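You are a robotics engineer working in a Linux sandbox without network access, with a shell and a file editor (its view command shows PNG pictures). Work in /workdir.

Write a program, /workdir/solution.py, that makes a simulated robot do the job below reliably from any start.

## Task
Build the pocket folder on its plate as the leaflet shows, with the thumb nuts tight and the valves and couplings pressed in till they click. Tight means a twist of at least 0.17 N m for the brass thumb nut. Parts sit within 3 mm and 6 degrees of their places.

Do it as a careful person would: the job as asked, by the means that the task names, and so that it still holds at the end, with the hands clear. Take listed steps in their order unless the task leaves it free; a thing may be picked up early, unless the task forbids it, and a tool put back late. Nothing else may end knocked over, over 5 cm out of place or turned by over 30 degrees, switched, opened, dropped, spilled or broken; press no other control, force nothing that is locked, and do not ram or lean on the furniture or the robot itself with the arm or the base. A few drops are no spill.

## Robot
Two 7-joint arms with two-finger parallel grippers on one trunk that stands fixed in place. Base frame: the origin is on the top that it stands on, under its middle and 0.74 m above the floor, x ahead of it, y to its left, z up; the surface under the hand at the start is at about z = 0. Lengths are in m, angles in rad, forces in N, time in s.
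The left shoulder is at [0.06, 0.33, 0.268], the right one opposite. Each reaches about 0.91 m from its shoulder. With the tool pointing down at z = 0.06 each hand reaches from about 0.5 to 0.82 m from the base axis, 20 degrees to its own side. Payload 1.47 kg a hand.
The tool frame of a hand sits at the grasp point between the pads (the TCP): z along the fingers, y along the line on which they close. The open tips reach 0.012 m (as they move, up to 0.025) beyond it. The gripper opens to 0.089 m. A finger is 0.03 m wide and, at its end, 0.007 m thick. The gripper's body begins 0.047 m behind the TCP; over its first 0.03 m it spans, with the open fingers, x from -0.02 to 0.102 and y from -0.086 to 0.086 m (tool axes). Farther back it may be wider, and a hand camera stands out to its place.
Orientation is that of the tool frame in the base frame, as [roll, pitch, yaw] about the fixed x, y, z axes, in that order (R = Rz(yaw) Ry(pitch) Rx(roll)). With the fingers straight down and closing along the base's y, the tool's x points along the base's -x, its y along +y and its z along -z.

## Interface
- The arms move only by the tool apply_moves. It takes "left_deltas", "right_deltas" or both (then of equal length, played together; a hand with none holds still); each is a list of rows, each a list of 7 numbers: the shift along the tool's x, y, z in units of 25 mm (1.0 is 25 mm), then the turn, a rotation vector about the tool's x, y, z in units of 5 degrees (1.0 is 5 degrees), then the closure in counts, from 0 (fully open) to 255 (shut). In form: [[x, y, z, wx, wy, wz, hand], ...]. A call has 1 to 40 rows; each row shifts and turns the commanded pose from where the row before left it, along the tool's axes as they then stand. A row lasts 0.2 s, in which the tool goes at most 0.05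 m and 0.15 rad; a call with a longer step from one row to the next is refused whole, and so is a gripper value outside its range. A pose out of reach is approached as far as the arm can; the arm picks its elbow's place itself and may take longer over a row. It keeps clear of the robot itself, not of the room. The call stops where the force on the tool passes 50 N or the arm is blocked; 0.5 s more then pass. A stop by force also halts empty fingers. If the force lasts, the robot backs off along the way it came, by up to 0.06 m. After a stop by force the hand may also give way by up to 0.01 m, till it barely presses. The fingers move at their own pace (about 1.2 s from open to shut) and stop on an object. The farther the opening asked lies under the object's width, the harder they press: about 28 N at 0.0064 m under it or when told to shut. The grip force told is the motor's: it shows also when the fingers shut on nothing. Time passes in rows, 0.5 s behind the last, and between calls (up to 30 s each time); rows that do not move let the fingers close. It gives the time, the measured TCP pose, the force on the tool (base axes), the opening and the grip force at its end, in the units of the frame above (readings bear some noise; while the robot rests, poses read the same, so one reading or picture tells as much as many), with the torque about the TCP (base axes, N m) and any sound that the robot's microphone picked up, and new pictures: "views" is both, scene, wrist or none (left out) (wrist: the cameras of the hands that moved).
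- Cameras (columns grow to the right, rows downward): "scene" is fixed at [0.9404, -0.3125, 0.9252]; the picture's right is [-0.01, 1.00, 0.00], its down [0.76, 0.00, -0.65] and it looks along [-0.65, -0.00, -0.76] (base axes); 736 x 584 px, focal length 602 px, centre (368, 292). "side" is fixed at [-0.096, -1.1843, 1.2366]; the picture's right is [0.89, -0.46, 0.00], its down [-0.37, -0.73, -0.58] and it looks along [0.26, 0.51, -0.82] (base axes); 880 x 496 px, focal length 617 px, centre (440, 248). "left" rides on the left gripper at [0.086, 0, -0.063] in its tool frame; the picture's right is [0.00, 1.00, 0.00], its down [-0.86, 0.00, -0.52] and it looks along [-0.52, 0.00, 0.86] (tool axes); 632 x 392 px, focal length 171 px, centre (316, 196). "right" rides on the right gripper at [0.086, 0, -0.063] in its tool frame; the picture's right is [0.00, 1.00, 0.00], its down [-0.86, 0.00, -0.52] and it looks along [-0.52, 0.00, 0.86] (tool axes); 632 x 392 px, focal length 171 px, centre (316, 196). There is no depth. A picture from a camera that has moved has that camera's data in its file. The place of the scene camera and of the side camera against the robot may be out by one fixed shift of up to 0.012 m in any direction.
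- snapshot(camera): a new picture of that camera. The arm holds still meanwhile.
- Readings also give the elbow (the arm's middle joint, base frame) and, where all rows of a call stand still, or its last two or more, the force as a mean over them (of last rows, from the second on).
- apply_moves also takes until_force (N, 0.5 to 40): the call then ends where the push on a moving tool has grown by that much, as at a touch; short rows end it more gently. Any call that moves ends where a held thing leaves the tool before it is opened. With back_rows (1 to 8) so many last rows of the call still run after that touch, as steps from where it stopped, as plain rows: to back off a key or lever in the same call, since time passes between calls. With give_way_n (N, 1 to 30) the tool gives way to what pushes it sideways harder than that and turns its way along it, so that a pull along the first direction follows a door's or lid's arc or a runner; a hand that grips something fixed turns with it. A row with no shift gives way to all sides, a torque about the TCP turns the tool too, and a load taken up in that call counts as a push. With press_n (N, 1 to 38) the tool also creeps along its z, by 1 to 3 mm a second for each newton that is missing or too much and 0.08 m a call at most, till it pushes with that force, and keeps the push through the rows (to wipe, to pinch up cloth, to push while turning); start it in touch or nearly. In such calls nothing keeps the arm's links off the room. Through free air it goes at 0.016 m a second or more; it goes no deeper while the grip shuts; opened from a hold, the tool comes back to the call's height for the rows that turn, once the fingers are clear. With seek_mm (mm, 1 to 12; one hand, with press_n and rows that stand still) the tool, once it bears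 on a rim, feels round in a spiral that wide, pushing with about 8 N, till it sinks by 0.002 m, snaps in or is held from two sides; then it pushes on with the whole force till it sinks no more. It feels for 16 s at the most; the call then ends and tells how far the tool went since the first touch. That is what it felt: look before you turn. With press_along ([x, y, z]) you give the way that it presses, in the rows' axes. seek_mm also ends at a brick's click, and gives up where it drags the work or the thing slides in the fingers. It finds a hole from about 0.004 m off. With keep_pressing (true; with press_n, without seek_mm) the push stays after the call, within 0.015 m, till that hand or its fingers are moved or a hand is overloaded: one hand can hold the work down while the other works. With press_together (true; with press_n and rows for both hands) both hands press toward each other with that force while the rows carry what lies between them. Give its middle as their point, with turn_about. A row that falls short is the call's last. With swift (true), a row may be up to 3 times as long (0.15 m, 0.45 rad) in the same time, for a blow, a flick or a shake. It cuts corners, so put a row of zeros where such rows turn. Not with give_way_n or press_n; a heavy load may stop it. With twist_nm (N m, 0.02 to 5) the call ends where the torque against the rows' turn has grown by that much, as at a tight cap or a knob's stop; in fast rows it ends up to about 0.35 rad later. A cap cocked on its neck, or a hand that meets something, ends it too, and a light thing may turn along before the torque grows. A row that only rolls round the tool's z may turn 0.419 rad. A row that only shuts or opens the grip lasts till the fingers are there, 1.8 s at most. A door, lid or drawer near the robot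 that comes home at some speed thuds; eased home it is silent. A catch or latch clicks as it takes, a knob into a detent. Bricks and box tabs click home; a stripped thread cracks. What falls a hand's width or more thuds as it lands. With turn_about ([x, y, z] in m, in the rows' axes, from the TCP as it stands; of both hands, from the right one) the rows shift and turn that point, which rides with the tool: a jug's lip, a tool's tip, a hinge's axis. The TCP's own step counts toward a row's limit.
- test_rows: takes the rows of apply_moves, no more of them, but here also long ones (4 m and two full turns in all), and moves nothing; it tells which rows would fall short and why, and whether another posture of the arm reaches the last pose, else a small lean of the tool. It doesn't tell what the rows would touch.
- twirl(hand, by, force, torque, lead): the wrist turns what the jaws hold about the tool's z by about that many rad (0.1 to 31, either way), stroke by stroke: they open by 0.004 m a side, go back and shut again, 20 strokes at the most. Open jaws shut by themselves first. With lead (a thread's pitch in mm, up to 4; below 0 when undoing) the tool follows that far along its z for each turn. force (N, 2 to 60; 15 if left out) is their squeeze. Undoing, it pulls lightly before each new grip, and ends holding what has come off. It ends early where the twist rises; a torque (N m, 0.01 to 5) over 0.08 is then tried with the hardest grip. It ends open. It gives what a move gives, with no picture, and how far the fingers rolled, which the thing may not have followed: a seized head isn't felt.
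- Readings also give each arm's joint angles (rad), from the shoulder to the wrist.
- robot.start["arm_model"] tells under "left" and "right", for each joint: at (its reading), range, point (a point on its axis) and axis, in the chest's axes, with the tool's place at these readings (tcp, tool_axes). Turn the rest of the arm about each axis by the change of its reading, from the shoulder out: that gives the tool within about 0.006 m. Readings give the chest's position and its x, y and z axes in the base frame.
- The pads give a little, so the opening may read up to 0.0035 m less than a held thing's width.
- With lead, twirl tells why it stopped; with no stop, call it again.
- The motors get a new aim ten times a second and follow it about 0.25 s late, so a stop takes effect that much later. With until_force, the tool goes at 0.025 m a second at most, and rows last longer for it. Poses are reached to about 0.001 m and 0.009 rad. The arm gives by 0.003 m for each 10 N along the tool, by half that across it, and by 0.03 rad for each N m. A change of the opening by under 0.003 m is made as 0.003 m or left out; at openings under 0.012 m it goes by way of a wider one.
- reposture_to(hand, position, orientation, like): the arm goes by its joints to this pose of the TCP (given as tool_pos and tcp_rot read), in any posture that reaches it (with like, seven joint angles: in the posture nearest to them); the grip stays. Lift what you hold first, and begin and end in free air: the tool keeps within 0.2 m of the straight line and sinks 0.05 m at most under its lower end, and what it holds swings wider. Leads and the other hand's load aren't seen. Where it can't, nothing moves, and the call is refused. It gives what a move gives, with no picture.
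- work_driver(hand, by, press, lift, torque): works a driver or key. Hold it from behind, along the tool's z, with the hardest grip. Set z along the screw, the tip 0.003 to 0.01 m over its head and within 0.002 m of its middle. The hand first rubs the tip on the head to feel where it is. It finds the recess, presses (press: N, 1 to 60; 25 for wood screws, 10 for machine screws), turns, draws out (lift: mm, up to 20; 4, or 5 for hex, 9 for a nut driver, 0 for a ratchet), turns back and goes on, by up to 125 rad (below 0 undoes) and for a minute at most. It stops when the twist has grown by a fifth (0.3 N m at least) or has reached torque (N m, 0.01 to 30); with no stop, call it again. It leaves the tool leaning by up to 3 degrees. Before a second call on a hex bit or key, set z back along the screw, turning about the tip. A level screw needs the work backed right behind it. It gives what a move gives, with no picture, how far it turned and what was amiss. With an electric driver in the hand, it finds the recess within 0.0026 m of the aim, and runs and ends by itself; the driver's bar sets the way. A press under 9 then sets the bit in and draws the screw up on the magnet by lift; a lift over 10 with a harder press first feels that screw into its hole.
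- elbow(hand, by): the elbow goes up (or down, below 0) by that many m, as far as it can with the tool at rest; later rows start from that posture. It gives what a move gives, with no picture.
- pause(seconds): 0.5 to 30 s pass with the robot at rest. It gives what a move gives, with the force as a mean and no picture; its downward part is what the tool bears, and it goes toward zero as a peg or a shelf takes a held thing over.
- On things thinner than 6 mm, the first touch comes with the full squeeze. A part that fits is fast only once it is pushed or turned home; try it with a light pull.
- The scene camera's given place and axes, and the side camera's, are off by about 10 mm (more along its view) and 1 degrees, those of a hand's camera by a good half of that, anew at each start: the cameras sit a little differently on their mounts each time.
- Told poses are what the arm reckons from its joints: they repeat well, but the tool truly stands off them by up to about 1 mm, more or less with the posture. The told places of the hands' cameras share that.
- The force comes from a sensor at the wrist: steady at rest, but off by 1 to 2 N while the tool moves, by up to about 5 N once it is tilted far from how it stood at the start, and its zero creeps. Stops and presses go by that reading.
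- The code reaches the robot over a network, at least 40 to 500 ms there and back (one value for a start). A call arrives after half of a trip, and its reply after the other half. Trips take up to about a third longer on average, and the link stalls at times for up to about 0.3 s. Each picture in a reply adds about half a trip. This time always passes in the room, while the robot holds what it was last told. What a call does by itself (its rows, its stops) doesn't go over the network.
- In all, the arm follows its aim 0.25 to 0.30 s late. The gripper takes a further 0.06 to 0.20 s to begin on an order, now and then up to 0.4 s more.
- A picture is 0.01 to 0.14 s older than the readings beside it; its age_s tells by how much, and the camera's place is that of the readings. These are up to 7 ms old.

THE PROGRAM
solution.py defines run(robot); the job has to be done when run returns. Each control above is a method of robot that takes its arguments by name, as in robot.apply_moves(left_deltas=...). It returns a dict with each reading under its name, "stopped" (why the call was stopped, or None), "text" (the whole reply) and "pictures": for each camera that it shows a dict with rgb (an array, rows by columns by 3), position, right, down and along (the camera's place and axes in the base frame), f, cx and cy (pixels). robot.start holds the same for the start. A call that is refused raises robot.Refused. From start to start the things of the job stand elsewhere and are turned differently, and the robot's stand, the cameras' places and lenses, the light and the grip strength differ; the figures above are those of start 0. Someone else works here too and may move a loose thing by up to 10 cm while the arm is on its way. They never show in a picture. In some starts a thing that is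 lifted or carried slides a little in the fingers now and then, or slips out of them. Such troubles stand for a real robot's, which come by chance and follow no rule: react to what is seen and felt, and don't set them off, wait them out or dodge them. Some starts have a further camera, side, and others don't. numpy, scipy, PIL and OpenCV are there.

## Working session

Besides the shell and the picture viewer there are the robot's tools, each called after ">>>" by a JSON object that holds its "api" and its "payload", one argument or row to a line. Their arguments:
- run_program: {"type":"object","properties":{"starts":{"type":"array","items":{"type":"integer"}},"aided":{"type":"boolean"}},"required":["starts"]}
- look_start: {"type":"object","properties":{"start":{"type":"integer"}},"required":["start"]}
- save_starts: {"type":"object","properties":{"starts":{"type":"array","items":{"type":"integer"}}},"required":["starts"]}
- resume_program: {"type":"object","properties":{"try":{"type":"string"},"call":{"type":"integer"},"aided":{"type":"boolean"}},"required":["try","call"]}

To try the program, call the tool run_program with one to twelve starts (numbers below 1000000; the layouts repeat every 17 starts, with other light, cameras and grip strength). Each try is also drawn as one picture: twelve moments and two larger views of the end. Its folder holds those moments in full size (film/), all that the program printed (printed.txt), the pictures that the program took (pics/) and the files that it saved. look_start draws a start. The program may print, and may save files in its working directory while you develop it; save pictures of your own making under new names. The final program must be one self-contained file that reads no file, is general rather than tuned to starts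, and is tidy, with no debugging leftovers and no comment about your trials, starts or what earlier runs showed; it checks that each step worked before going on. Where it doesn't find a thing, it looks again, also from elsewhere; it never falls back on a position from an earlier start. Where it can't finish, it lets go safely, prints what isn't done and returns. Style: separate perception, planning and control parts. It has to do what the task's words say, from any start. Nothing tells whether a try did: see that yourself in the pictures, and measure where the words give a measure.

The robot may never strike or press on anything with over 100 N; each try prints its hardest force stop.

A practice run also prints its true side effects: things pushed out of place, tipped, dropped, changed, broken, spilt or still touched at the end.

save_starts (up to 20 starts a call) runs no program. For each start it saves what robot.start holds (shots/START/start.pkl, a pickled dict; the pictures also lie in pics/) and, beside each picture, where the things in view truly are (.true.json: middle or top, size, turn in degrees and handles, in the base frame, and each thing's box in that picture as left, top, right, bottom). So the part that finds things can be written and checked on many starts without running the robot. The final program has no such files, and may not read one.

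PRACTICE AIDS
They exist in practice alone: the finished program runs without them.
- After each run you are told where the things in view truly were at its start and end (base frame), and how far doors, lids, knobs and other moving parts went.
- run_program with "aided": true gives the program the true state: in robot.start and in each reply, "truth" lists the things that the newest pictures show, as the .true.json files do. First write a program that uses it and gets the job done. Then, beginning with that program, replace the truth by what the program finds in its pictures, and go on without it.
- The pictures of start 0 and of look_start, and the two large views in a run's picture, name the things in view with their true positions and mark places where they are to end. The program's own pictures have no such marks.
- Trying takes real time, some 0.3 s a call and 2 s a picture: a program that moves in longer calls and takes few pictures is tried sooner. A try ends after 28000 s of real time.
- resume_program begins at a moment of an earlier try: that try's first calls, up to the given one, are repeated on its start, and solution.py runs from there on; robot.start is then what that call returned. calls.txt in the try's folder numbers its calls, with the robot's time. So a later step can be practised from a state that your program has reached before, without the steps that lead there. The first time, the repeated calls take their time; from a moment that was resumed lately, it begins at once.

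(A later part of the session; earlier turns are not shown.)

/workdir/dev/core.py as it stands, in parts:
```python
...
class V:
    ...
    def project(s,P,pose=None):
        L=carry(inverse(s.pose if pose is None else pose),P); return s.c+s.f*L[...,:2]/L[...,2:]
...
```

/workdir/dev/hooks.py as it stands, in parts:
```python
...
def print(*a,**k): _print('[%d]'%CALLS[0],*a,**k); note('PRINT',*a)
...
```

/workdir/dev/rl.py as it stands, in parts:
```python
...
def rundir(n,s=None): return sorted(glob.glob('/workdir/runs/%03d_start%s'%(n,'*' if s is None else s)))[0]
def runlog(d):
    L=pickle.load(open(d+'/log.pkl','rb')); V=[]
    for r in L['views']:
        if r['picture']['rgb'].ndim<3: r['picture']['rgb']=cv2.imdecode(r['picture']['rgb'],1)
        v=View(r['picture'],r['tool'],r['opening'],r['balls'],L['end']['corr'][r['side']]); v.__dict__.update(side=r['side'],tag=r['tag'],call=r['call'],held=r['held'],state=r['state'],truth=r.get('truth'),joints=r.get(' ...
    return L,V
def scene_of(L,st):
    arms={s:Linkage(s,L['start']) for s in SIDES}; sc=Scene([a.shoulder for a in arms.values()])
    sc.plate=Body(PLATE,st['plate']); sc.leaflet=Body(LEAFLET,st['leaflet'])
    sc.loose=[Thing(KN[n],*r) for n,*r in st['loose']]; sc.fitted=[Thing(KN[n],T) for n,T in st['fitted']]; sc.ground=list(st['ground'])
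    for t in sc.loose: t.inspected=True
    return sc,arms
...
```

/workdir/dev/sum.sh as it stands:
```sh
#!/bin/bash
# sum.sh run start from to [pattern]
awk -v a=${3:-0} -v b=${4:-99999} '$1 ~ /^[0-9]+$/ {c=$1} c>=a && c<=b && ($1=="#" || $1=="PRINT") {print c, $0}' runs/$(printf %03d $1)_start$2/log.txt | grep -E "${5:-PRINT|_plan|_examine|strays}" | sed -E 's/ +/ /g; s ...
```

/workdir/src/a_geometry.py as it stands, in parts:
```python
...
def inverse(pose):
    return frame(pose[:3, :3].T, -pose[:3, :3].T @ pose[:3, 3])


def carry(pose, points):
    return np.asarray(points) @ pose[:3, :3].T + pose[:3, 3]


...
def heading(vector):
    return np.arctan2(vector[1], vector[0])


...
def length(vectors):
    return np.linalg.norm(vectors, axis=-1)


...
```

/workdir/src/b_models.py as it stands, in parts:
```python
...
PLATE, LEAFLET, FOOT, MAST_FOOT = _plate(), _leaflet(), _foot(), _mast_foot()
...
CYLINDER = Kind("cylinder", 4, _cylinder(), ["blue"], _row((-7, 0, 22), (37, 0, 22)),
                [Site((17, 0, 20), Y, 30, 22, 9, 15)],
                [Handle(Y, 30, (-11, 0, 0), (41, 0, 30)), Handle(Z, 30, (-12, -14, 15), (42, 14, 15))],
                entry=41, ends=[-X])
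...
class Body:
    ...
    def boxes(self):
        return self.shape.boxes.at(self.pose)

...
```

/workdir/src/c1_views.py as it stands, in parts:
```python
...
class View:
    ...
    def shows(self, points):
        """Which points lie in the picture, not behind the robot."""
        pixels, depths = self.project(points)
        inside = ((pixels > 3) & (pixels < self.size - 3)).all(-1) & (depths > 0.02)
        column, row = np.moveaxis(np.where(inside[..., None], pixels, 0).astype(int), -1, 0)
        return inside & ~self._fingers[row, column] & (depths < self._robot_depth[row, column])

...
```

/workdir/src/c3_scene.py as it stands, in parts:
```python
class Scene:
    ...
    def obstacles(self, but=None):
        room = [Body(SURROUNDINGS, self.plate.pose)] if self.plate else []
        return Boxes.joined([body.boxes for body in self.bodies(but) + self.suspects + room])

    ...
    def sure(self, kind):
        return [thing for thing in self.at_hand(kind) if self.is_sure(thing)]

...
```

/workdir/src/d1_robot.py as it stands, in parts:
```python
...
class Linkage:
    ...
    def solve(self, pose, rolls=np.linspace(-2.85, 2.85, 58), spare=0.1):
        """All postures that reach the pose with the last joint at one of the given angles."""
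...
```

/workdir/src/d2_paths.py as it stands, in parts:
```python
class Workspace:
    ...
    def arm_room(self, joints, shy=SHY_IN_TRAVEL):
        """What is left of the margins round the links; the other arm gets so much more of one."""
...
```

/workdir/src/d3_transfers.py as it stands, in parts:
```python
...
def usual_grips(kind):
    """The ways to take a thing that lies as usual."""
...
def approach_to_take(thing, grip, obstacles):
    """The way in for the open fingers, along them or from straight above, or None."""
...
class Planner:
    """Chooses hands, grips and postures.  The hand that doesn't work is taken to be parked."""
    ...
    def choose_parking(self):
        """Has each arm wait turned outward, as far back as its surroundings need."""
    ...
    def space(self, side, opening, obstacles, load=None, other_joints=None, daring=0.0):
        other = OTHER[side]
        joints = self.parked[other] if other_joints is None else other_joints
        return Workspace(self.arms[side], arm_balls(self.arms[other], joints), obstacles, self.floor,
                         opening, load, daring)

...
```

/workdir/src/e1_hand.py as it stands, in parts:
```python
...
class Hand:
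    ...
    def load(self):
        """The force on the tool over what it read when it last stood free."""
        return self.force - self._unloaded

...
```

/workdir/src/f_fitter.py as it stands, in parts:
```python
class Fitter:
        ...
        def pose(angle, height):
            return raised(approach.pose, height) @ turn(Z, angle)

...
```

>>> {"api": "run_program", "payload": {
  "starts": [102,103,104,105,106,107,108,109]
}}

```text
start 102: the program ran to its end; ended at 2150 s after 1261 calls; force stops 0; side effects: none; picture: runs/040_start102/film.png
truly, at the start (base frame, m): pocket template middle [0.391, 0.017, 0.013], turned 21.0 degrees; long folding bar middle [0.064, -0.148, 0.014], turned -103.0 degrees; air cylinder middle [0.233, -0.559, 0.015], turned -174.0 degrees; short folding bar middle [0.255, 0.103, 0.014], turned -95.0 degrees; air cylinder middle [0.117, -0.537, 0.015], turned -94.0 degrees; short folding bar middle [0.119, 0.012, 0.014], turned 76.0 degrees; air cylinder middle [0.337, -0.756, 0.015], turned -90.0 degrees; long folding bar middle [0.225, -0.017, 0.014], turned 122.0 degrees; air cylinder middle [0.123, -0.838, 0.015], turned 15.0 degrees; air manifold middle [0.428, 0.191, 0.011], turned 0.0 degrees; brass thumb nut middle [0.113, -0.406, 0.007], turned 101.0 degrees; throttle valve middle [0.524, -0.49, 0.007], turned 128.0 degrees; brass thumb nut middle [0.418, -0.721, 0.007], turned 70.0 degrees; throttle valve middle [0.132, -0.627, 0.007], turned -134.0 degrees; brass thumb nut middle [0.31, -0.632, 0.007], turned 118.0 degrees; throttle valve middle [0.152, -0.763, 0.007], turned -122.0 degrees
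truly, at the end (base frame, m): pocket template middle [0.345, -0.299, 0.027], turned -90.0 degrees; long folding bar middle [0.358, -0.381, 0.028], turned 177.0 degrees; air cylinder middle [0.239, -0.355, 0.029], turned 117.0 degrees; short folding bar middle [0.274, -0.262, 0.028], turned 64.0 degrees; air cylinder middle [0.357, -0.42, 0.029], turned 177.0 degrees; short folding bar middle [0.274, -0.338, 0.028], turned 117.0 degrees; air cylinder middle [0.356, -0.181, 0.029], turned 3.0 degrees; long folding bar middle [0.358, -0.219, 0.028], turned 4.0 degrees; air cylinder middle [0.24, -0.245, 0.029], turned 64.0 degrees; air manifold middle [0.449, -0.3, 0.025], turned -90.0 degrees; brass thumb nut middle [0.354, -0.45, 0.051], turned 180.0 degrees; throttle valve middle [0.356, -0.418, 0.051], turned -67.0 degrees; brass thumb nut middle [0.212, -0.231, 0.051], turned -83.0 degrees; throttle valve middle [0.356, -0.183, 0.052], turned -48.0 degrees; brass thumb nut middle [0.354, -0.15, 0.051], turned -99.0 degrees; throttle valve middle [0.241, -0.246, 0.051], turned -36.0 degrees
[94] template: it doesn't lie where it was seen
[809] valve: the valve slipped out of the fingers
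[1122] green coupling: the right arm found no way
[1133] it has been laid down and must be looked at anew
[1221] The folder is built.
[1221] fitted 20, clock 2150 cpu 137 real 2337 views 108

start 103: the program ran to its end; ended at 1853 s after 1005 calls; force stops 0; side effects: none; picture: runs/040_start103/film.png
truly, at the start (base frame, m): pocket template middle [0.371, -0.019, 0.013], turned 40.0 degrees; long folding bar middle [0.197, -0.022, 0.014], turned 137.0 degrees; air cylinder middle [0.183, -0.839, 0.015], turned 16.0 degrees; short folding bar middle [0.165, 0.079, 0.014], turned -20.0 degrees; air cylinder middle [0.353, -0.802, 0.015], turned 101.0 degrees; short folding bar middle [0.108, -0.221, 0.014], turned -40.0 degrees; air cylinder middle [0.143, -0.464, 0.015], turned 81.0 degrees; long folding bar middle [0.441, 0.239, 0.014], turned -95.0 degrees; air cylinder middle [0.539, -0.723, 0.015], turned 77.0 degrees; air manifold middle [0.319, 0.148, 0.011], turned 39.0 degrees; brass thumb nut middle [0.518, -0.478, 0.007], turned 23.0 degrees; throttle valve middle [0.145, -0.616, 0.007], turned -56.0 degrees; brass thumb nut middle [0.233, -0.53, 0.007], turned -47.0 degrees; throttle valve middle [0.328, -0.588, 0.007], turned 69.0 degrees; brass thumb nut middle [0.215, -0.638, 0.007], turned 49.0 degrees; throttle valve middle [0.548, -0.609, 0.007], turned -46.0 degrees
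truly, at the end (base frame, m): pocket template middle [0.344, -0.301, 0.027], turned -89.0 degrees; long folding bar middle [0.358, -0.219, 0.028], turned 4.0 degrees; air cylinder middle [0.24, -0.355, 0.029], turned 117.0 degrees; short folding bar middle [0.274, -0.262, 0.028], turned 64.0 degrees; air cylinder middle [0.356, -0.18, 0.029], turned 2.0 degrees; short folding bar middle [0.275, -0.338, 0.028], turned 117.0 degrees; air cylinder middle [0.357, -0.419, 0.029], turned 177.0 degrees; long folding bar middle [0.358, -0.381, 0.028], turned 177.0 degrees; air cylinder middle [0.24, -0.245, 0.029], turned 63.0 degrees; air manifold middle [0.449, -0.3, 0.025], turned -90.0 degrees; brass thumb nut middle [0.212, -0.369, 0.051], turned 133.0 degrees; throttle valve middle [0.356, -0.183, 0.051], turned -39.0 degrees; brass thumb nut middle [0.354, -0.15, 0.051], turned 94.0 degrees; throttle valve middle [0.242, -0.354, 0.052], turned 34.0 degrees; brass thumb nut middle [0.212, -0.231, 0.051], turned -16.0 degrees; throttle valve middle [0.356, -0.417, 0.051], turned 15.0 degrees
[990] The folder is built.
[990] fitted 20, clock 1853 cpu 121 real 1946 views 94

start 104: the program ran to its end; ended at 879 s after 364 calls; force stops 0; side effects: none; picture: runs/040_start104/film.png
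truly, at the start (base frame, m): pocket template middle [0.642, 0.349, 0.013], turned -8.0 degrees; long folding bar middle [0.487, 0.434, 0.014], turned -86.0 degrees; air cylinder middle [0.179, 0.319, 0.015], turned 140.0 degrees; short folding bar middle [0.585, 0.479, 0.014], turned -152.0 degrees; air cylinder middle [0.154, 0.078, 0.015], turned 43.0 degrees; short folding bar middle [0.239, 0.469, 0.014], turned 40.0 degrees; air cylinder middle [-0.169, 0.029, 0.015], turned -132.0 degrees; long folding bar middle [0.316, 0.587, 0.014], turned -119.0 degrees; air cylinder middle [0.002, 0.167, 0.015], turned -125.0 degrees; air manifold middle [0.524, 0.614, 0.011], turned -38.0 degrees; brass thumb nut middle [0.051, -0.067, 0.007], turned -167.0 degrees; throttle valve middle [0.147, -0.002, 0.007], turned -68.0 degrees; brass thumb nut middle [0.117, -0.034, 0.007], turned -145.0 degrees; throttle valve middle [-0.037, -0.105, 0.007], turned -128.0 degrees; brass thumb nut middle [0.098, 0.251, 0.007], turned -43.0 degrees; throttle valve middle [0.207, 0.006, 0.007], turned -25.0 degrees
truly, at the end (base frame, m): pocket template middle [0.384, 0.18, 0.027], turned -135.0 degrees; long folding bar middle [0.452, 0.228, 0.028], turned -42.0 degrees; air cylinder middle [0.271, 0.216, 0.029], turned 72.0 degrees; short folding bar middle [0.362, 0.258, 0.028], turned 18.0 degrees; air cylinder middle [0.082, 0.022, 0.015], turned 26.0 degrees; short folding bar middle [0.308, 0.204, 0.028], turned 72.0 degrees; air cylinder middle [0.35, 0.295, 0.029], turned 19.0 degrees; long folding bar middle [0.337, 0.113, 0.028], turned 132.0 degrees; air cylinder middle [0.477, 0.257, 0.029], turned -42.0 degrees; air manifold middle [0.524, 0.614, 0.011], turned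 -38.0 degrees; brass thumb nut middle [0.051, -0.067, 0.007], turned -167.0 degrees; throttle valve middle [0.147, -0.002, 0.007], turned -68.0 degrees; brass thumb nut middle [0.117, -0.034, 0.007], turned -145.0 degrees; throttle valve middle [-0.037, -0.105, 0.007], turned -128.0 degrees; brass thumb nut middle [0.098, 0.251, 0.007], turned -43.0 degrees; throttle valve middle [0.207, 0.006, 0.007], turned -25.0 degrees
[238] cylinder: it doesn't lie where it was seen
[359] Stopped: no cylinder was found that can be taken.
[361] Not done: cylinder 4, thumb nut 1, thumb nut 2, thumb nut 3, thumb nut 4, valve 1, valve 2, valve 3, valve 4, the manifold, the red coupling, the green coupling.
[361] fitted 8, clock 879 cpu 224 real 983 views 56

start 105: the program ran to its end; ended at 2205 s after 1206 calls; force stops 1, the hardest at 50 N; side effects: none; picture: runs/040_start105/film.png
truly, at the start (base frame, m): pocket template middle [0.564, 0.542, 0.013], turned 70.0 degrees; long folding bar middle [0.029, 0.591, 0.014], turned -89.0 degrees; air cylinder middle [0.206, -0.118, 0.015], turned -65.0 degrees; short folding bar middle [0.225, 0.596, 0.014], turned -107.0 degrees; air cylinder middle [0.253, -0.289, 0.015], turned -13.0 degrees; short folding bar middle [0.003, 0.432, 0.014], turned -132.0 degrees; air cylinder middle [0.403, -0.308, 0.015], turned 141.0 degrees; long folding bar middle [0.384, 0.512, 0.014], turned -20.0 degrees; air cylinder middle [0.568, -0.088, 0.015], turned 95.0 degrees; air manifold middle [0.328, 0.692, 0.011], turned -161.0 degrees; brass thumb nut middle [0.196, -0.236, 0.007], turned 167.0 degrees; throttle valve middle [0.354, -0.213, 0.007], turned -57.0 degrees; brass thumb nut middle [0.183, -0.041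, 0.007], turned -113.0 degrees; throttle valve middle [0.439, -0.015, 0.007], turned -6.0 degrees; brass thumb nut middle [0.086, 0.028, 0.007], turned 16.0 degrees; throttle valve middle [0.296, -0.204, 0.007], turned 145.0 degrees
truly, at the end (base frame, m): pocket template middle [0.344, 0.199, 0.027], turned -90.0 degrees; long folding bar middle [0.359, 0.118, 0.028], turned 177.0 degrees; air cylinder middle [0.356, 0.319, 0.029], turned 3.0 degrees; short folding bar middle [0.274, 0.238, 0.028], turned 63.0 degrees; air cylinder middle [0.356, 0.08, 0.029], turned 177.0 degrees; short folding bar middle [0.274, 0.162, 0.028], turned 117.0 degrees; air cylinder middle [0.239, 0.256, 0.029], turned 63.0 degrees; long folding bar middle [0.358, 0.281, 0.028], turned 3.0 degrees; air cylinder middle [0.239, 0.145, 0.029], turned 116.0 degrees; air manifold middle [0.449, 0.2, 0.025], turned -90.0 degrees; brass thumb nut middle [0.212, 0.131, 0.051], turned 2.0 degrees; throttle valve middle [0.356, 0.317, 0.051], turned -87.0 degrees; brass thumb nut middle [0.354, 0.35, 0.051], turned -129.0 degrees; throttle valve middle [0.356, 0.083, 0.051], turned 1.0 degrees; brass thumb nut middle [0.354, 0.05, 0.051], turned 101.0 degrees; throttle valve middle [0.241, 0.255, 0.051], turned -18.0 degrees
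[110] long bar: it doesn't lie where it was seen
[518] thumb nut: it doesn't come up tight
[1132] green coupling: it has been laid down and must be looked at anew
[1201] The folder is built.
[1201] fitted 20, clock 2205 cpu 122 real 2334 views 96

start 106: the program ran to its end; ended at 2084 s after 1152 calls; force stops 0; side effects: none; picture: runs/040_start106/film.png
truly, at the start (base frame, m): pocket template middle [0.447, 0.594, 0.013], turned -159.0 degrees; long folding bar middle [0.094, 0.476, 0.014], turned -98.0 degrees; air cylinder middle [0.215, -0.061, 0.015], turned 91.0 degrees; short folding bar middle [0.099, 0.652, 0.014], turned -27.0 degrees; air cylinder middle [0.501, 0.212, 0.015], turned -94.0 degrees; short folding bar middle [0.311, 0.802, 0.014], turned -173.0 degrees; air cylinder middle [0.278, 0.089, 0.015], turned 120.0 degrees; long folding bar middle [0.213, 0.71, 0.014], turned -95.0 degrees; air cylinder middle [0.474, -0.178, 0.015], turned -170.0 degrees; air manifold middle [0.472, 0.791, 0.011], turned -99.0 degrees; brass thumb nut middle [0.088, -0.115, 0.007], turned 16.0 degrees; throttle valve middle [0.609, 0.031, 0.007], turned -74.0 degrees; brass thumb nut middle [0.131, 0.166, 0.007], turned -114.0 degrees; throttle valve middle [0.518, 0.159, 0.007], turned -167.0 degrees; brass thumb nut middle [0.176, -0.229, 0.007], turned 152.0 degrees; throttle valve middle [0.155, 0.024, 0.007], turned -110.0 degrees
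truly, at the end (base frame, m): pocket template middle [0.344, 0.3, 0.027], turned -90.0 degrees; long folding bar middle [0.358, 0.219, 0.028], turned 177.0 degrees; air cylinder middle [0.356, 0.42, 0.029], turned 3.0 degrees; short folding bar middle [0.274, 0.263, 0.028], turned 116.0 degrees; air cylinder middle [0.355, 0.181, 0.029], turned 177.0 degrees; short folding bar middle [0.274, 0.338, 0.028], turned 64.0 degrees; air cylinder middle [0.24, 0.246, 0.029], turned 117.0 degrees; long folding bar middle [0.358, 0.381, 0.028], turned 3.0 degrees; air cylinder middle [0.24, 0.356, 0.029], turned 63.0 degrees; air manifold middle [0.448, 0.301, 0.025], turned -90.0 degrees; brass thumb nut middle [0.212, 0.231, 0.051], turned 126.0 degrees; throttle valve middle [0.242, 0.247, 0.051], turned 10.0 degrees; brass thumb nut middle [0.354, 0.45, 0.051], turned 157.0 degrees; throttle valve middle [0.356, 0.184, 0.051], turned 51.0 degrees; brass thumb nut middle [0.354, 0.15, 0.051], turned -2.0 degrees; throttle valve middle [0.355, 0.417, 0.051], turned -36.0 degrees
[194] long bar: it doesn't lie where it was seen
[818] valve: it lies otherwise than it seemed
[826] valve: it doesn't lie where it was seen
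[1135] The folder is built.
[1135] fitted 20, clock 2084 cpu 170 real 2216 views 114

start 107: the program ran to its end; ended at 3705 s after 2052 calls; force stops 0; side effects: none; picture: runs/040_start107/film.png
truly, at the start (base frame, m): pocket template middle [0.439, 0.035, 0.013], turned 27.0 degrees; long folding bar middle [0.091, -0.041, 0.014], turned 102.0 degrees; air cylinder middle [0.133, -0.67, 0.015], turned 22.0 degrees; short folding bar middle [0.264, 0.02, 0.014], turned 105.0 degrees; air cylinder middle [0.322, -0.57, 0.015], turned -120.0 degrees; short folding bar middle [0.103, 0.078, 0.014], turned -23.0 degrees; air cylinder middle [0.323, -0.716, 0.015], turned 162.0 degrees; long folding bar middle [0.267, 0.095, 0.014], turned 172.0 degrees; air cylinder middle [0.228, -0.85, 0.015], turned 92.0 degrees; air manifold middle [0.376, 0.204, 0.011], turned -178.0 degrees; brass thumb nut middle [0.086, -0.418, 0.007], turned -32.0 degrees; throttle valve middle [0.526, -0.586, 0.007], turned 172.0 degrees; brass thumb nut middle [0.119, -0.54, 0.007], turned -118.0 degrees; throttle valve middle [0.246, -0.781, 0.007], turned 165.0 degrees; brass thumb nut middle [0.149, -0.468, 0.007], turned -161.0 degrees; throttle valve middle [0.41, -0.505, 0.007], turned -117.0 degrees
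truly, at the end (base frame, m): pocket template middle [0.344, -0.299, 0.027], turned -90.0 degrees; long folding bar middle [0.358, -0.381, 0.028], turned 177.0 degrees; air cylinder middle [0.356, -0.42, 0.029], turned 177.0 degrees; short folding bar middle [0.274, -0.262, 0.028], turned 63.0 degrees; air cylinder middle [0.24, -0.244, 0.029], turned 64.0 degrees; short folding bar middle [0.274, -0.338, 0.028], turned 116.0 degrees; air cylinder middle [0.356, -0.18, 0.029], turned 3.0 degrees; long folding bar middle [0.358, -0.219, 0.028], turned 4.0 degrees; air cylinder middle [0.239, -0.355, 0.029], turned 117.0 degrees; air manifold middle [0.449, -0.301, 0.025], turned -90.0 degrees; brass thumb nut middle [0.212, -0.369, 0.051], turned 48.0 degrees; throttle valve middle [0.241, -0.354, 0.052], turned -10.0 degrees; brass thumb nut middle [0.354, -0.15, 0.051], turned 27.0 degrees; throttle valve middle [0.356, -0.182, 0.051], turned -43.0 degrees; brass thumb nut middle [0.212, -0.231, 0.051], turned -117.0 degrees; throttle valve middle [0.356, -0.417, 0.051], turned 126.0 degrees
[301] cylinder: the cylinder slipped out of the fingers
[334] cylinder: it has been laid down and must be looked at anew
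[367] cylinder: it has been laid down and must be looked at anew
[434] thumb nut: the thumb nut slipped out of the fingers
[458] thumb nut: the fingers shut to 17.3 mm, not 23.5 mm
[484] thumb nut: it has been laid down and must be looked at anew
[515] thumb nut: it has been laid down and must be looked at anew
[757] thumb nut: the fingers shut to 15.6 mm, not 23.5 mm
[1037] thumb nut: it has been laid down and must be looked at anew
[1292] thumb nut: it doesn't lie where it was seen
[2039] The folder is built.
[2039] fitted 20, clock 3704 cpu 473 real 3759 views 314

start 108: the program ran to its end; ended at 2348 s after 1130 calls; force stops 0; side effects: none; picture: runs/040_start108/film.png
truly, at the start (base frame, m): pocket template middle [0.359, 0.603, 0.013], turned 155.0 degrees; long folding bar middle [0.096, 0.576, 0.014], turned -76.0 degrees; air cylinder middle [0.308, 0.025, 0.015], turned -128.0 degrees; short folding bar middle [0.206, 0.592, 0.014], turned 160.0 degrees; air cylinder middle [0.04, -0.157, 0.015], turned 66.0 degrees; short folding bar middle [0.125, 0.781, 0.014], turned 0.0 degrees; air cylinder middle [0.29, -0.204, 0.015], turned -69.0 degrees; long folding bar middle [0.181, 0.685, 0.014], turned 157.0 degrees; air cylinder middle [0.544, -0.181, 0.015], turned -122.0 degrees; air manifold middle [0.315, 0.819, 0.011], turned -147.0 degrees; brass thumb nut middle [0.24, -0.105, 0.007], turned 140.0 degrees; throttle valve middle [0.52, 0.274, 0.007], turned -171.0 degrees; brass thumb nut middle [0.124, 0.015, 0.007], turned -6.0 degrees; throttle valve middle [0.57, -0.017, 0.007], turned 153.0 degrees; brass thumb nut middle [0.346, -0.084, 0.007], turned -76.0 degrees; throttle valve middle [0.511, 0.035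, 0.007], turned -27.0 degrees
truly, at the end (base frame, m): pocket template middle [0.345, 0.3, 0.027], turned -90.0 degrees; long folding bar middle [0.358, 0.219, 0.028], turned 177.0 degrees; air cylinder middle [0.357, 0.419, 0.029], turned 3.0 degrees; short folding bar middle [0.274, 0.262, 0.028], turned 116.0 degrees; air cylinder middle [0.356, 0.181, 0.029], turned 177.0 degrees; short folding bar middle [0.274, 0.338, 0.028], turned 63.0 degrees; air cylinder middle [0.24, 0.356, 0.029], turned 64.0 degrees; long folding bar middle [0.359, 0.381, 0.028], turned 3.0 degrees; air cylinder middle [0.239, 0.245, 0.029], turned 116.0 degrees; air manifold middle [0.449, 0.299, 0.025], turned -90.0 degrees; brass thumb nut middle [0.354, 0.45, 0.051], turned -97.0 degrees; throttle valve middle [0.356, 0.183, 0.051], turned 14.0 degrees; brass thumb nut middle [0.354, 0.15, 0.051], turned -73.0 degrees; throttle valve middle [0.357, 0.418, 0.051], turned -114.0 degrees; brass thumb nut middle [0.212, 0.369, 0.051], turned -113.0 degrees; throttle valve middle [0.242, 0.355, 0.051], turned -18.0 degrees
[874] valve: it has been laid down and must be looked at anew
[985] red coupling: it has been laid down and must be looked at anew
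[1120] The folder is built.
[1120] fitted 20, clock 2348 cpu 151 real 2420 views 105

start 109: the program ran to its end; ended at 2124 s after 1178 calls; force stops 1, the hardest at 50 N; side effects: none; picture: runs/040_start109/film.png
truly, at the start (base frame, m): pocket template middle [0.432, 0.645, 0.013], turned -171.0 degrees; long folding bar middle [0.19, 0.769, 0.014], turned 160.0 degrees; air cylinder middle [0.29, -0.037, 0.015], turned 106.0 degrees; short folding bar middle [0.34, 0.808, 0.014], turned -31.0 degrees; air cylinder middle [0.153, -0.207, 0.015], turned -100.0 degrees; short folding bar middle [0.292, 0.705, 0.014], turned 147.0 degrees; air cylinder middle [0.332, -0.106, 0.015], turned -102.0 degrees; long folding bar middle [0.103, 0.537, 0.014], turned -66.0 degrees; air cylinder middle [0.434, -0.142, 0.015], turned 172.0 degrees; air manifold middle [0.29, 0.589, 0.011], turned 93.0 degrees; brass thumb nut middle [0.136, 0.182, 0.007], turned -65.0 degrees; throttle valve middle [0.075, 0.072, 0.007], turned 96.0 degrees; brass thumb nut middle [0.207, -0.149, 0.007], turned 56.0 degrees; throttle valve middle [0.314, 0.051, 0.007], turned 142.0 degrees; brass thumb nut middle [0.145, -0.093, 0.007], turned 89.0 degrees; throttle valve middle [0.045, 0.2, 0.007], turned 176.0 degrees
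truly, at the end (base frame, m): pocket template middle [0.343, 0.3, 0.027], turned -90.0 degrees; long folding bar middle [0.357, 0.381, 0.028], turned 4.0 degrees; air cylinder middle [0.355, 0.42, 0.029], turned 3.0 degrees; short folding bar middle [0.274, 0.262, 0.028], turned 117.0 degrees; air cylinder middle [0.355, 0.181, 0.029], turned 177.0 degrees; short folding bar middle [0.274, 0.337, 0.028], turned 63.0 degrees; air cylinder middle [0.239, 0.355, 0.029], turned 63.0 degrees; long folding bar middle [0.358, 0.219, 0.028], turned 177.0 degrees; air cylinder middle [0.24, 0.246, 0.029], turned 117.0 degrees; air manifold middle [0.449, 0.3, 0.025], turned -90.0 degrees; brass thumb nut middle [0.354, 0.45, 0.051], turned -127.0 degrees; throttle valve middle [0.241, 0.354, 0.051], turned -54.0 degrees; brass thumb nut middle [0.212, 0.369, 0.051], turned 21.0 degrees; throttle valve middle [0.355, 0.417, 0.051], turned -53.0 degrees; brass thumb nut middle [0.212, 0.231, 0.051], turned -60.0 degrees; throttle valve middle [0.242, 0.247, 0.051], turned -28.0 degrees
[116] template: it doesn't lie where it was seen
[296] cylinder: the left hand fell short of its goal
[313] cylinder: the left hand fell short of its goal
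[330] cylinder: the left hand fell short of its goal
[347] cylinder: the left hand fell short of its goal
[1162] The folder is built.
[1162] fitted 20, clock 2124 cpu 161 real 2237 views 108
```

```bash
cd /workdir; W=150 dev/sum.sh 40 104 200 999 "PRINT|_plan|_examine|search"; cat > dev/t54.py <<'EOF'
__name__='x'
exec(open('/workdir/dev/p3.py').read())
L=pickle.load(open(rundir(40,104)+'/log.pkl','rb')); sc,arms=scene_of(L,L['end'])
pl=Planner(sc,arms,{s:np.array([0,0,0,1.5,0,1.5,0.]) for s in SIDES}); pl.choose_parking(); pl.floor=PARTS_HEIGHT
for t in sc.loose: print(t.kind.name,np.round(t.middle,3),round(t.support),round(heading(t.pose[:3,0])/DEG))
t=sc.sure(CYLINDER)[0]; ob=sc.obstacles(but=t)
for g in usual_grips(CYLINDER):
    a=approach_to_take(t,g,ob)
    if not a: continue
    txt=''
    for s in SIDES:
        sp=pl.space(s,a.opening,ob,t.shape.boxes.at(inverse(g.tool)),daring=0.016); J=arms[s].solve(a.pose)
        txt+=' %s n%d room %.1f'%(s,len(J),sp.arm_room(J,sp.SHY_AT_WORK).max()/MM if len(J) else np.nan)
    print(np.round(a.pose[:3,2],2),np.round(a.pose[:2,0],1),txt)
EOF
OMP_NUM_THREADS=1 python dev/t54.py | uniq -w 22 | head -60; grep -n "MAST_BALLS\|MAST_FOOT" -A3 src/b_models.py src/d1_robot.py | head -30
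```

```text
216 search True lacks []
216 _plan short bar left c3.9 tilt15 op12 at [.238 .468 .013]
234 search True lacks []
234 _plan cylinder left c2.4 tilt-0 op12 at [.153 .078 .015]
238 PRINT cylinder: it doesn't lie where it was seen
242 search True lacks []
242 _plan cylinder right c3.4 tilt15 op12 at [.002 .167 .015]
278 search True lacks []
278 _plan cylinder left c2.6 tilt-14 op12 at [-.17 .03 .014]
306 search True lacks []
306 _plan cylinder left c6.1 tilt45 op12 at [.179 .32 .015] cpu 1.0
326 search True lacks []
326 _examine guess [.081 .022 .015] ev .88 -> None
350 _examine guess [.069 .048 .014] ev .61 -> ev .77 [.082 .022 .015] down [-. -. -1.] floor -.3 cpu 8.6
353 _examine guess [.082 .022 .015] ev .77 -> ev .65 [.082 .022 .015] down [-. -. -1.] floor -.2 cpu 2.8
356 _examine guess [.082 .022 .015] ev .65 -> ev .66 [.082 .022 .015] down [-. -. -1.] floor -.2 cpu 2.8
359 _examine guess [.082 .022 .015] ev .66 -> ev .66 [.082 .022 .015] down [-. -. -1.] floor -.2 cpu 2.8
359 PRINT Stopped: no cylinder was found that can be taken.
361 PRINT Not done: cylinder 4, thumb nut 1, thumb nut 2, thumb nut 3, thumb nut 4, valve 1, valve 2, valve 3, valve 4, the manifold, the red coupling
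361 PRINT fitted 8, clock 879 cpu 224 real 983 views 56
rack [ 0.245 -0.105  0.008] 1374 45
red coupling [ 0.395 -0.116  0.009] 271 101
thumb nut [0.086 0.19  0.007] 387 0
thumb nut [0.097 0.251 0.007] 312 0
thumb nut [ 0.116 -0.034  0.007] 217 0
thumb nut [ 0.05  -0.067  0.007] 160 0
valve [ 0.147 -0.002  0.007] 134 -166
valve [0.207 0.006 0.007] 107 -171
valve [0.034 0.086 0.007] 232 -99
green coupling [ 0.428 -0.197  0.009] 89 -52
manifold [0.523 0.614 0.011] 159 -38
valve [-0.037 -0.105  0.007] 77 172
valve [-0.027  0.564  0.007] 10 -42
valve [-0.261  0.576  0.007] 1 -65
cylinder [0.082 0.022 0.015] 81 -64
src/b_models.py:197:PLATE, LEAFLET, FOOT, MAST_FOOT = _plate(), _leaflet(), _foot(), _mast_foot()
src/b_models.py-198-SURROUNDINGS = _surroundings()
src/b_models.py-199-
src/b_models.py-200-
--
src/d1_robot.py:28:MAST_BALLS = MM * np.array(
src/d1_robot.py-29-    [(0, 0, z, 25) for z in range(20, 130, 20)]
src/d1_robot.py-30-    + [(-8 - 152 * s, 0, 120 + 630 * s, 24) for s in np.linspace(0, 1, 24)] + [(-120, 0, 820, 80)])
src/d1_robot.py-31-# The robot keeps its grippers out of a collar round each foot that is wider than the foot.
```

View /workdir/runs/040_start104/film.png

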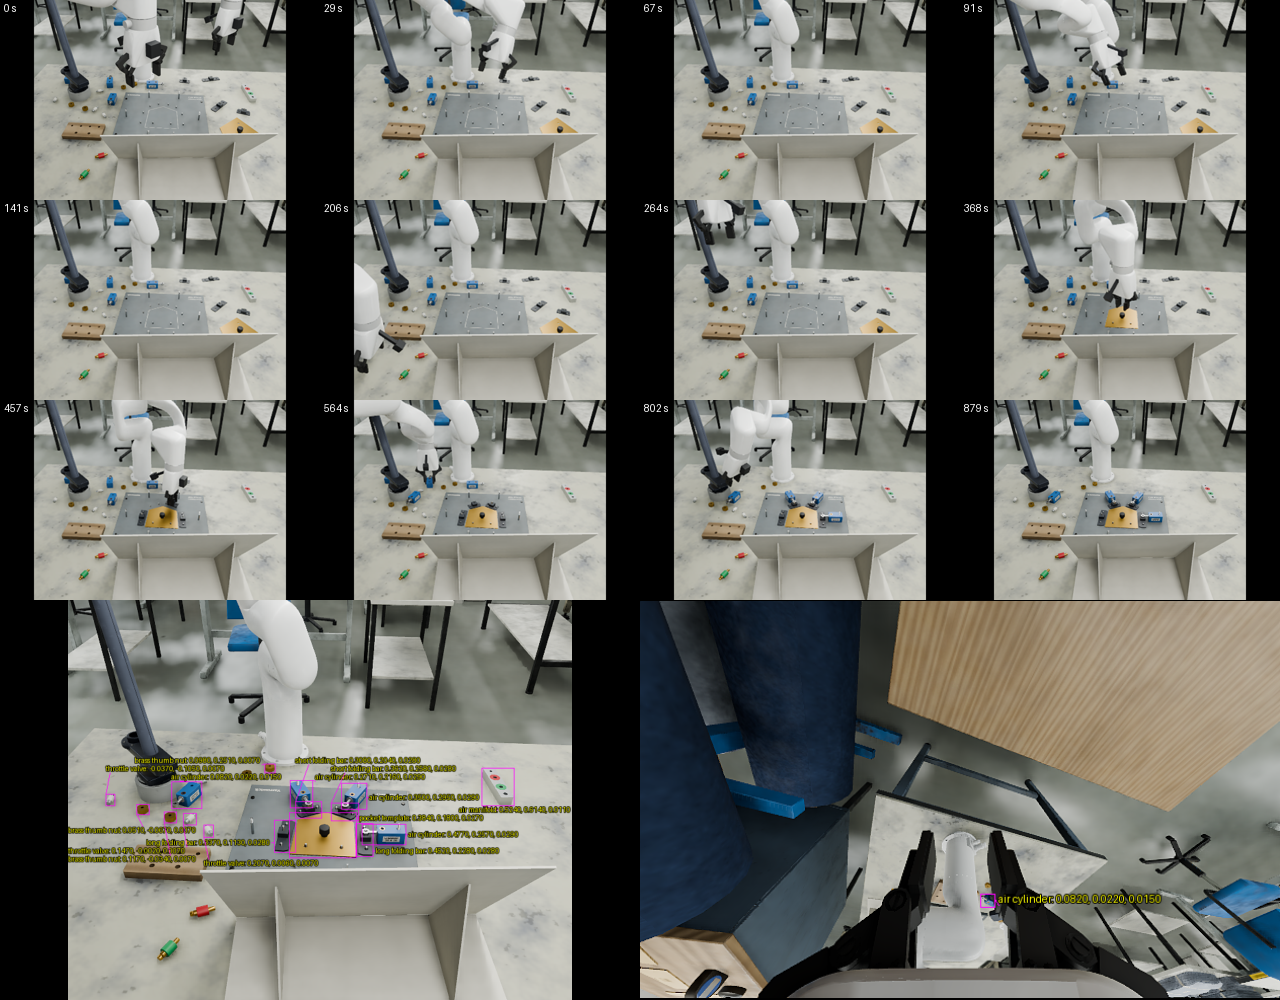

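```bash
cd /workdir && grep -n "def _mast_foot" -A10 src/b_models.py; sed -n 22,50p src/b_models.py; grep -n "^CYLINDER = " -A6 src/b_models.py; grep -n "def _cylinder" -A10 src/b_models.py; sed -n 1,24p src/d3_transfers.py;  sed -n 67,117p src/d3_transfers.py; cat > dev/t55.py <<'EOF'
exec(open('/workdir/dev/rl.py').read())
L,V=runlog(rundir(40,104)); ims=[]
c=np.array([0.04,0.01,0.05])
V=sorted([v for v in V if v.shows(np.array([[0.08,0.02,0.03]]))[0] and v.call>237],key=lambda v:length(v.eye-c))[:6]
for v in V:
    im=cv2.resize(v.colours.astype(np.uint8),None,fx=2.5,fy=2.5,interpolation=cv2.INTER_CUBIC)
    for P,h in zip(MAST_FOOT.boxes.poses,MAST_FOOT.boxes.halves):
        C=np.array(list(itertools.product((-1,1),repeat=3))); px=(v.project(carry(P,C*h))[0]*2.5).astype(int)
        for a in range(8):
            for b in range(a):
                if (C[a]!=C[b]).sum()==1: cv2.line(im,tuple(map(int,px[a])),tuple(map(int,px[b])),(255,0,0),1)
    p=(v.project(c)[0]*2.5).astype(int); im=np.pad(im,((500,500),(500,500),(0,0)))
    ims.append(im[p[1]+300:p[1]+700,p[0]+280:p[0]+720])
cv2.imwrite('/tmp/m.png',np.vstack([np.hstack(ims[:3]),np.hstack(ims[3:])])[...,::-1])
EOF
OMP_NUM_THREADS=1 python dev/t55.py
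```

```text
180:def _mast_foot():
181-    """The foot of the mast between the arms, with its motor and bracket."""
182-    shape = Shape().block(-32, 32, -32, 32, 40, 88).block(-110, 71, -24, 24, 88, 108)
183-    for angle in range(0, 180, 30):
184-        shape.block(-47, 47, -12.5, 12.5, 0, 40, at=turn(Z, angle * DEG))
185-    return shape.done()
186-
187-
188-def _surroundings():
189-    """Where furniture may stand round the table, in the frame of the plate at its middle."""
190-    shape = Shape().block(520, 1500, -1500, 1500, -500, 1500)
@functools.lru_cache(maxsize=None)
def _gripper(opening_mm):
    half, tip = opening_mm / 2, tip_reach(opening_mm * MM) / MM
    shape = Shape()
    for side in (1, -1):
        shape.block(-15, 15, side * half, side * (half + 7), tip - 12, tip)
        shape.block(-15, 15, side * half, side * (half + 14), tip - 40, tip - 12)
    for side in (1, -1):
        shape.block(-18, 18, side * (half + 4), side * (half + 30), -47, tip - 34)
    wide = max(54, half + 45)
    shape.block(-28, 28, -wide, wide, -80, -45)
    shape.block(-41, 41, -52, 52, -175, -80)
    shape.block(-66, -35, -20, 20, -119, -71)
    shape.block(35, 100, -12, 12, -168, -88)
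    shape.block(-18, 18, -18, 18, -18, 18, at=shift((93, 0, -75)) @ turn(Y, -31 * DEG))
    return shape.done()


def gripper(opening):
    """The gripper in its tool frame: the finger boxes come first, the camera comes last."""
    return _gripper(round(opening / MM * 2) / 2)


# The plate's frame has x toward the leaflet and its origin on the table.
PLATE_TOP = 14
POCKET = mirrored([(88, 66), (-20, 60), (-50, 0)])
KNOB_X = 28.3
BAR_OFFSET, CYLINDER_SPAN = 21, 66

299:CYLINDER = Kind("cylinder", 4, _cylinder(), ["blue"], _row((-7, 0, 22), (37, 0, 22)),
300-                [Site((17, 0, 20), Y, 30, 22, 9, 15)],
301-                [Handle(Y, 30, (-11, 0, 0), (41, 0, 30)), Handle(Z, 30, (-12, -14, 15), (42, 14, 15))],
302-                entry=41, ends=[-X])
303-NUT = Kind("thumb nut", 4, _nut(), ["brass", "light"], _ring(8, 0, 12),
304-           _all_round(9, 23.5, 2, 5.5, 7), _diameters(23.5, 4, 14) + [Handle(Z, 14, (-5, -5, 7), (5, 5, 7))],
305-           entry=11, ends=[X], is_round=True)
105:def _cylinder():
106-    shape = Shape().prism(rounded(-12.8, 42.9, -15, 15, 2), 0, 30, rims=(0, 0.2))
107-    shape.lathe([(2.5, 43), (2.5, 58)], corners=12, rims=(None, None), weight=0.4,
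108-                at=shift((0, 0, 19.5)) @ turn(Y, 90 * DEG))
109-    shape.lathe([(8, 16.5), (8, 23.3)], (CYLINDER_SPAN, 0), rims=(0, 0.5), weight=0.6)
110-    shape.mark(circle(3.6, (CYLINDER_SPAN, 0), 16), 23.3, 0.6)
111-    shape.mark(circle(3.6, (CYLINDER_SPAN, 0), 16), -16.5, 0.6, at=UNDERSIDE)
112-    for hole in (circle(3.6, corners=16), circle(3.25, (33, 0), 16)):
113-        shape.mark(hole, 30).mark(hole, 0, at=UNDERSIDE)
114-    for side in (1, -1):
115-        shape.mark(rectangle(-2.5, 32.5, 7 * side, 22 * side), 15, 0.6, at=turn(X, side * 90 * DEG))


SIDES = {"left": 1, "right": -1}
OTHER = {"left": "right", "right": "left"}
ALL_YAWS = np.arange(0, 360, 30) * DEG
TILTS = np.array([0, 15, -15, 30, -30, 45, -38, 58]) * DEG
PARTS_HEIGHT, STRAY_HEIGHT, TRAVEL_HEIGHT, LEAFLET_HEIGHT = 0.035, 0.053, 0.085, 0.29
HOVER, RELEASE, DROP = 0.045, 7 * MM, 4 * MM
MOST_LEAN, MOST_ROLL = 65 * DEG, 27 * DEG
NUT_WIDTH, NUT_GRIP = 23.5 * MM, 4 * MM

# A grip gives the tool's pose in the thing's frame.  An approach leads to the tool's pose at
# a thing or a seat, from a hover that lies one step back.  A station adds the hand, its posture
# over the hover at the height at which it travels, and its posture at the approach's end.
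Grip = namedtuple("Grip", "cost tool width")
Approach = namedtuple("Approach", "cost pose back opening")
Station = namedtuple("Station", "cost approach side joints low")
Transfer = namedtuple("Transfer", "cost thing grip station goals")
Shove = namedtuple("Shove", "cost thing station way")


def by_cost(options):
    return sorted(options, key=lambda option: option[0])


def holds(patch, centre, tip):
    """Places for the TCP at which the pads cover part of a patch, and how poorly they hold there.

    All points are in the tool's axes.  A wide contact near the thing's centre holds best.
    """
    (x0, _, z0), (x1, _, z1) = patch.min(0), patch.max(0)
    places = np.array([(x, patch[0, 1], z - tip) for x in np.arange(x0 - 12 * MM, x1 + 12 * MM, 2 * MM)
                       for z in np.arange(z0 + 3 * MM, min(z1 + 10 * MM, z0 + 45 * MM), 1.5 * MM)])
    x, _, z = np.moveaxis(patch - places[:, None], 2, 0)
    covered = (np.abs(x) < PAD_HALF - 2 * MM) & (z < tip - 2 * MM) & (z > tip - 0.025)
    places, covered = places[covered.sum(1) > 1], covered[covered.sum(1) > 1]
    shares = covered / covered.sum(1, keepdims=True)
    middles = shares @ patch
    spreads = np.sqrt((shares * length(patch - middles[:, None]) ** 2).sum(1))
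    return places, (6 * MM + 0.3 * length(middles - centre)) / (spreads + MM)


def free_grips(thing, floor, down):
    """The ways to take a thing however it lies on a floor, so as to set it on the table with a direction down."""
    lying, rests = raised(thing.pose, -floor), [raised(rest, DROP) for rest in thing.kind.rests(down)]
    for handle, sign, tilt in itertools.product(thing.kind.handles, (1, -1), np.arange(-6, 9) * 7.5 * DEG):
        axes = level_axes(sign * np.array(handle.axis), thing.down) @ turn(Y, tilt)
        fitting = [rest for rest in rests if is_workable(rest @ axes)]
        if abs(thing.down @ handle.axis) > (0.2 if thing.kind.is_round else 0.72) or not fitting:
            continue
        width = handle.width * MM
        patch = np.unique(list(itertools.product(*np.linspace(handle.low, handle.high, 13).T)), axis=0) * MM
        places, costs = holds(carry(inverse(axes), patch), carry(inverse(axes), thing.kind.centre),
                              tip_reach(width))

        def is_clear(pose):
            lowest = gripper(width).boxes.at(pose @ axes).floors().min()
            return lowest + places @ (pose @ axes)[2, :3] > 1.5 * MM

        costs[~(is_clear(lying) & np.any([is_clear(rest) for rest in fitting], 0))] = np.inf
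        for _ in range(8):
            if costs.min(initial=np.inf) < 6:
                best = costs.argmin()
                tool = axes @ shift(places[best])
                blocked = cuts(thing.shape, width + 2 * MM, tool)
                if not blocked:
                    yield Grip(costs[best] + abs(tilt), tool, width)
                costs[length(places - places[best]) < (3 if blocked else 7) * MM] = np.inf


def is_workable(tool):
    """Whether the tool points down enough, with its fingers side by side."""
    return -tool[2, 2] > np.cos(MOST_LEAN) and abs(tool[2, 1]) < np.sin(MOST_ROLL)
```

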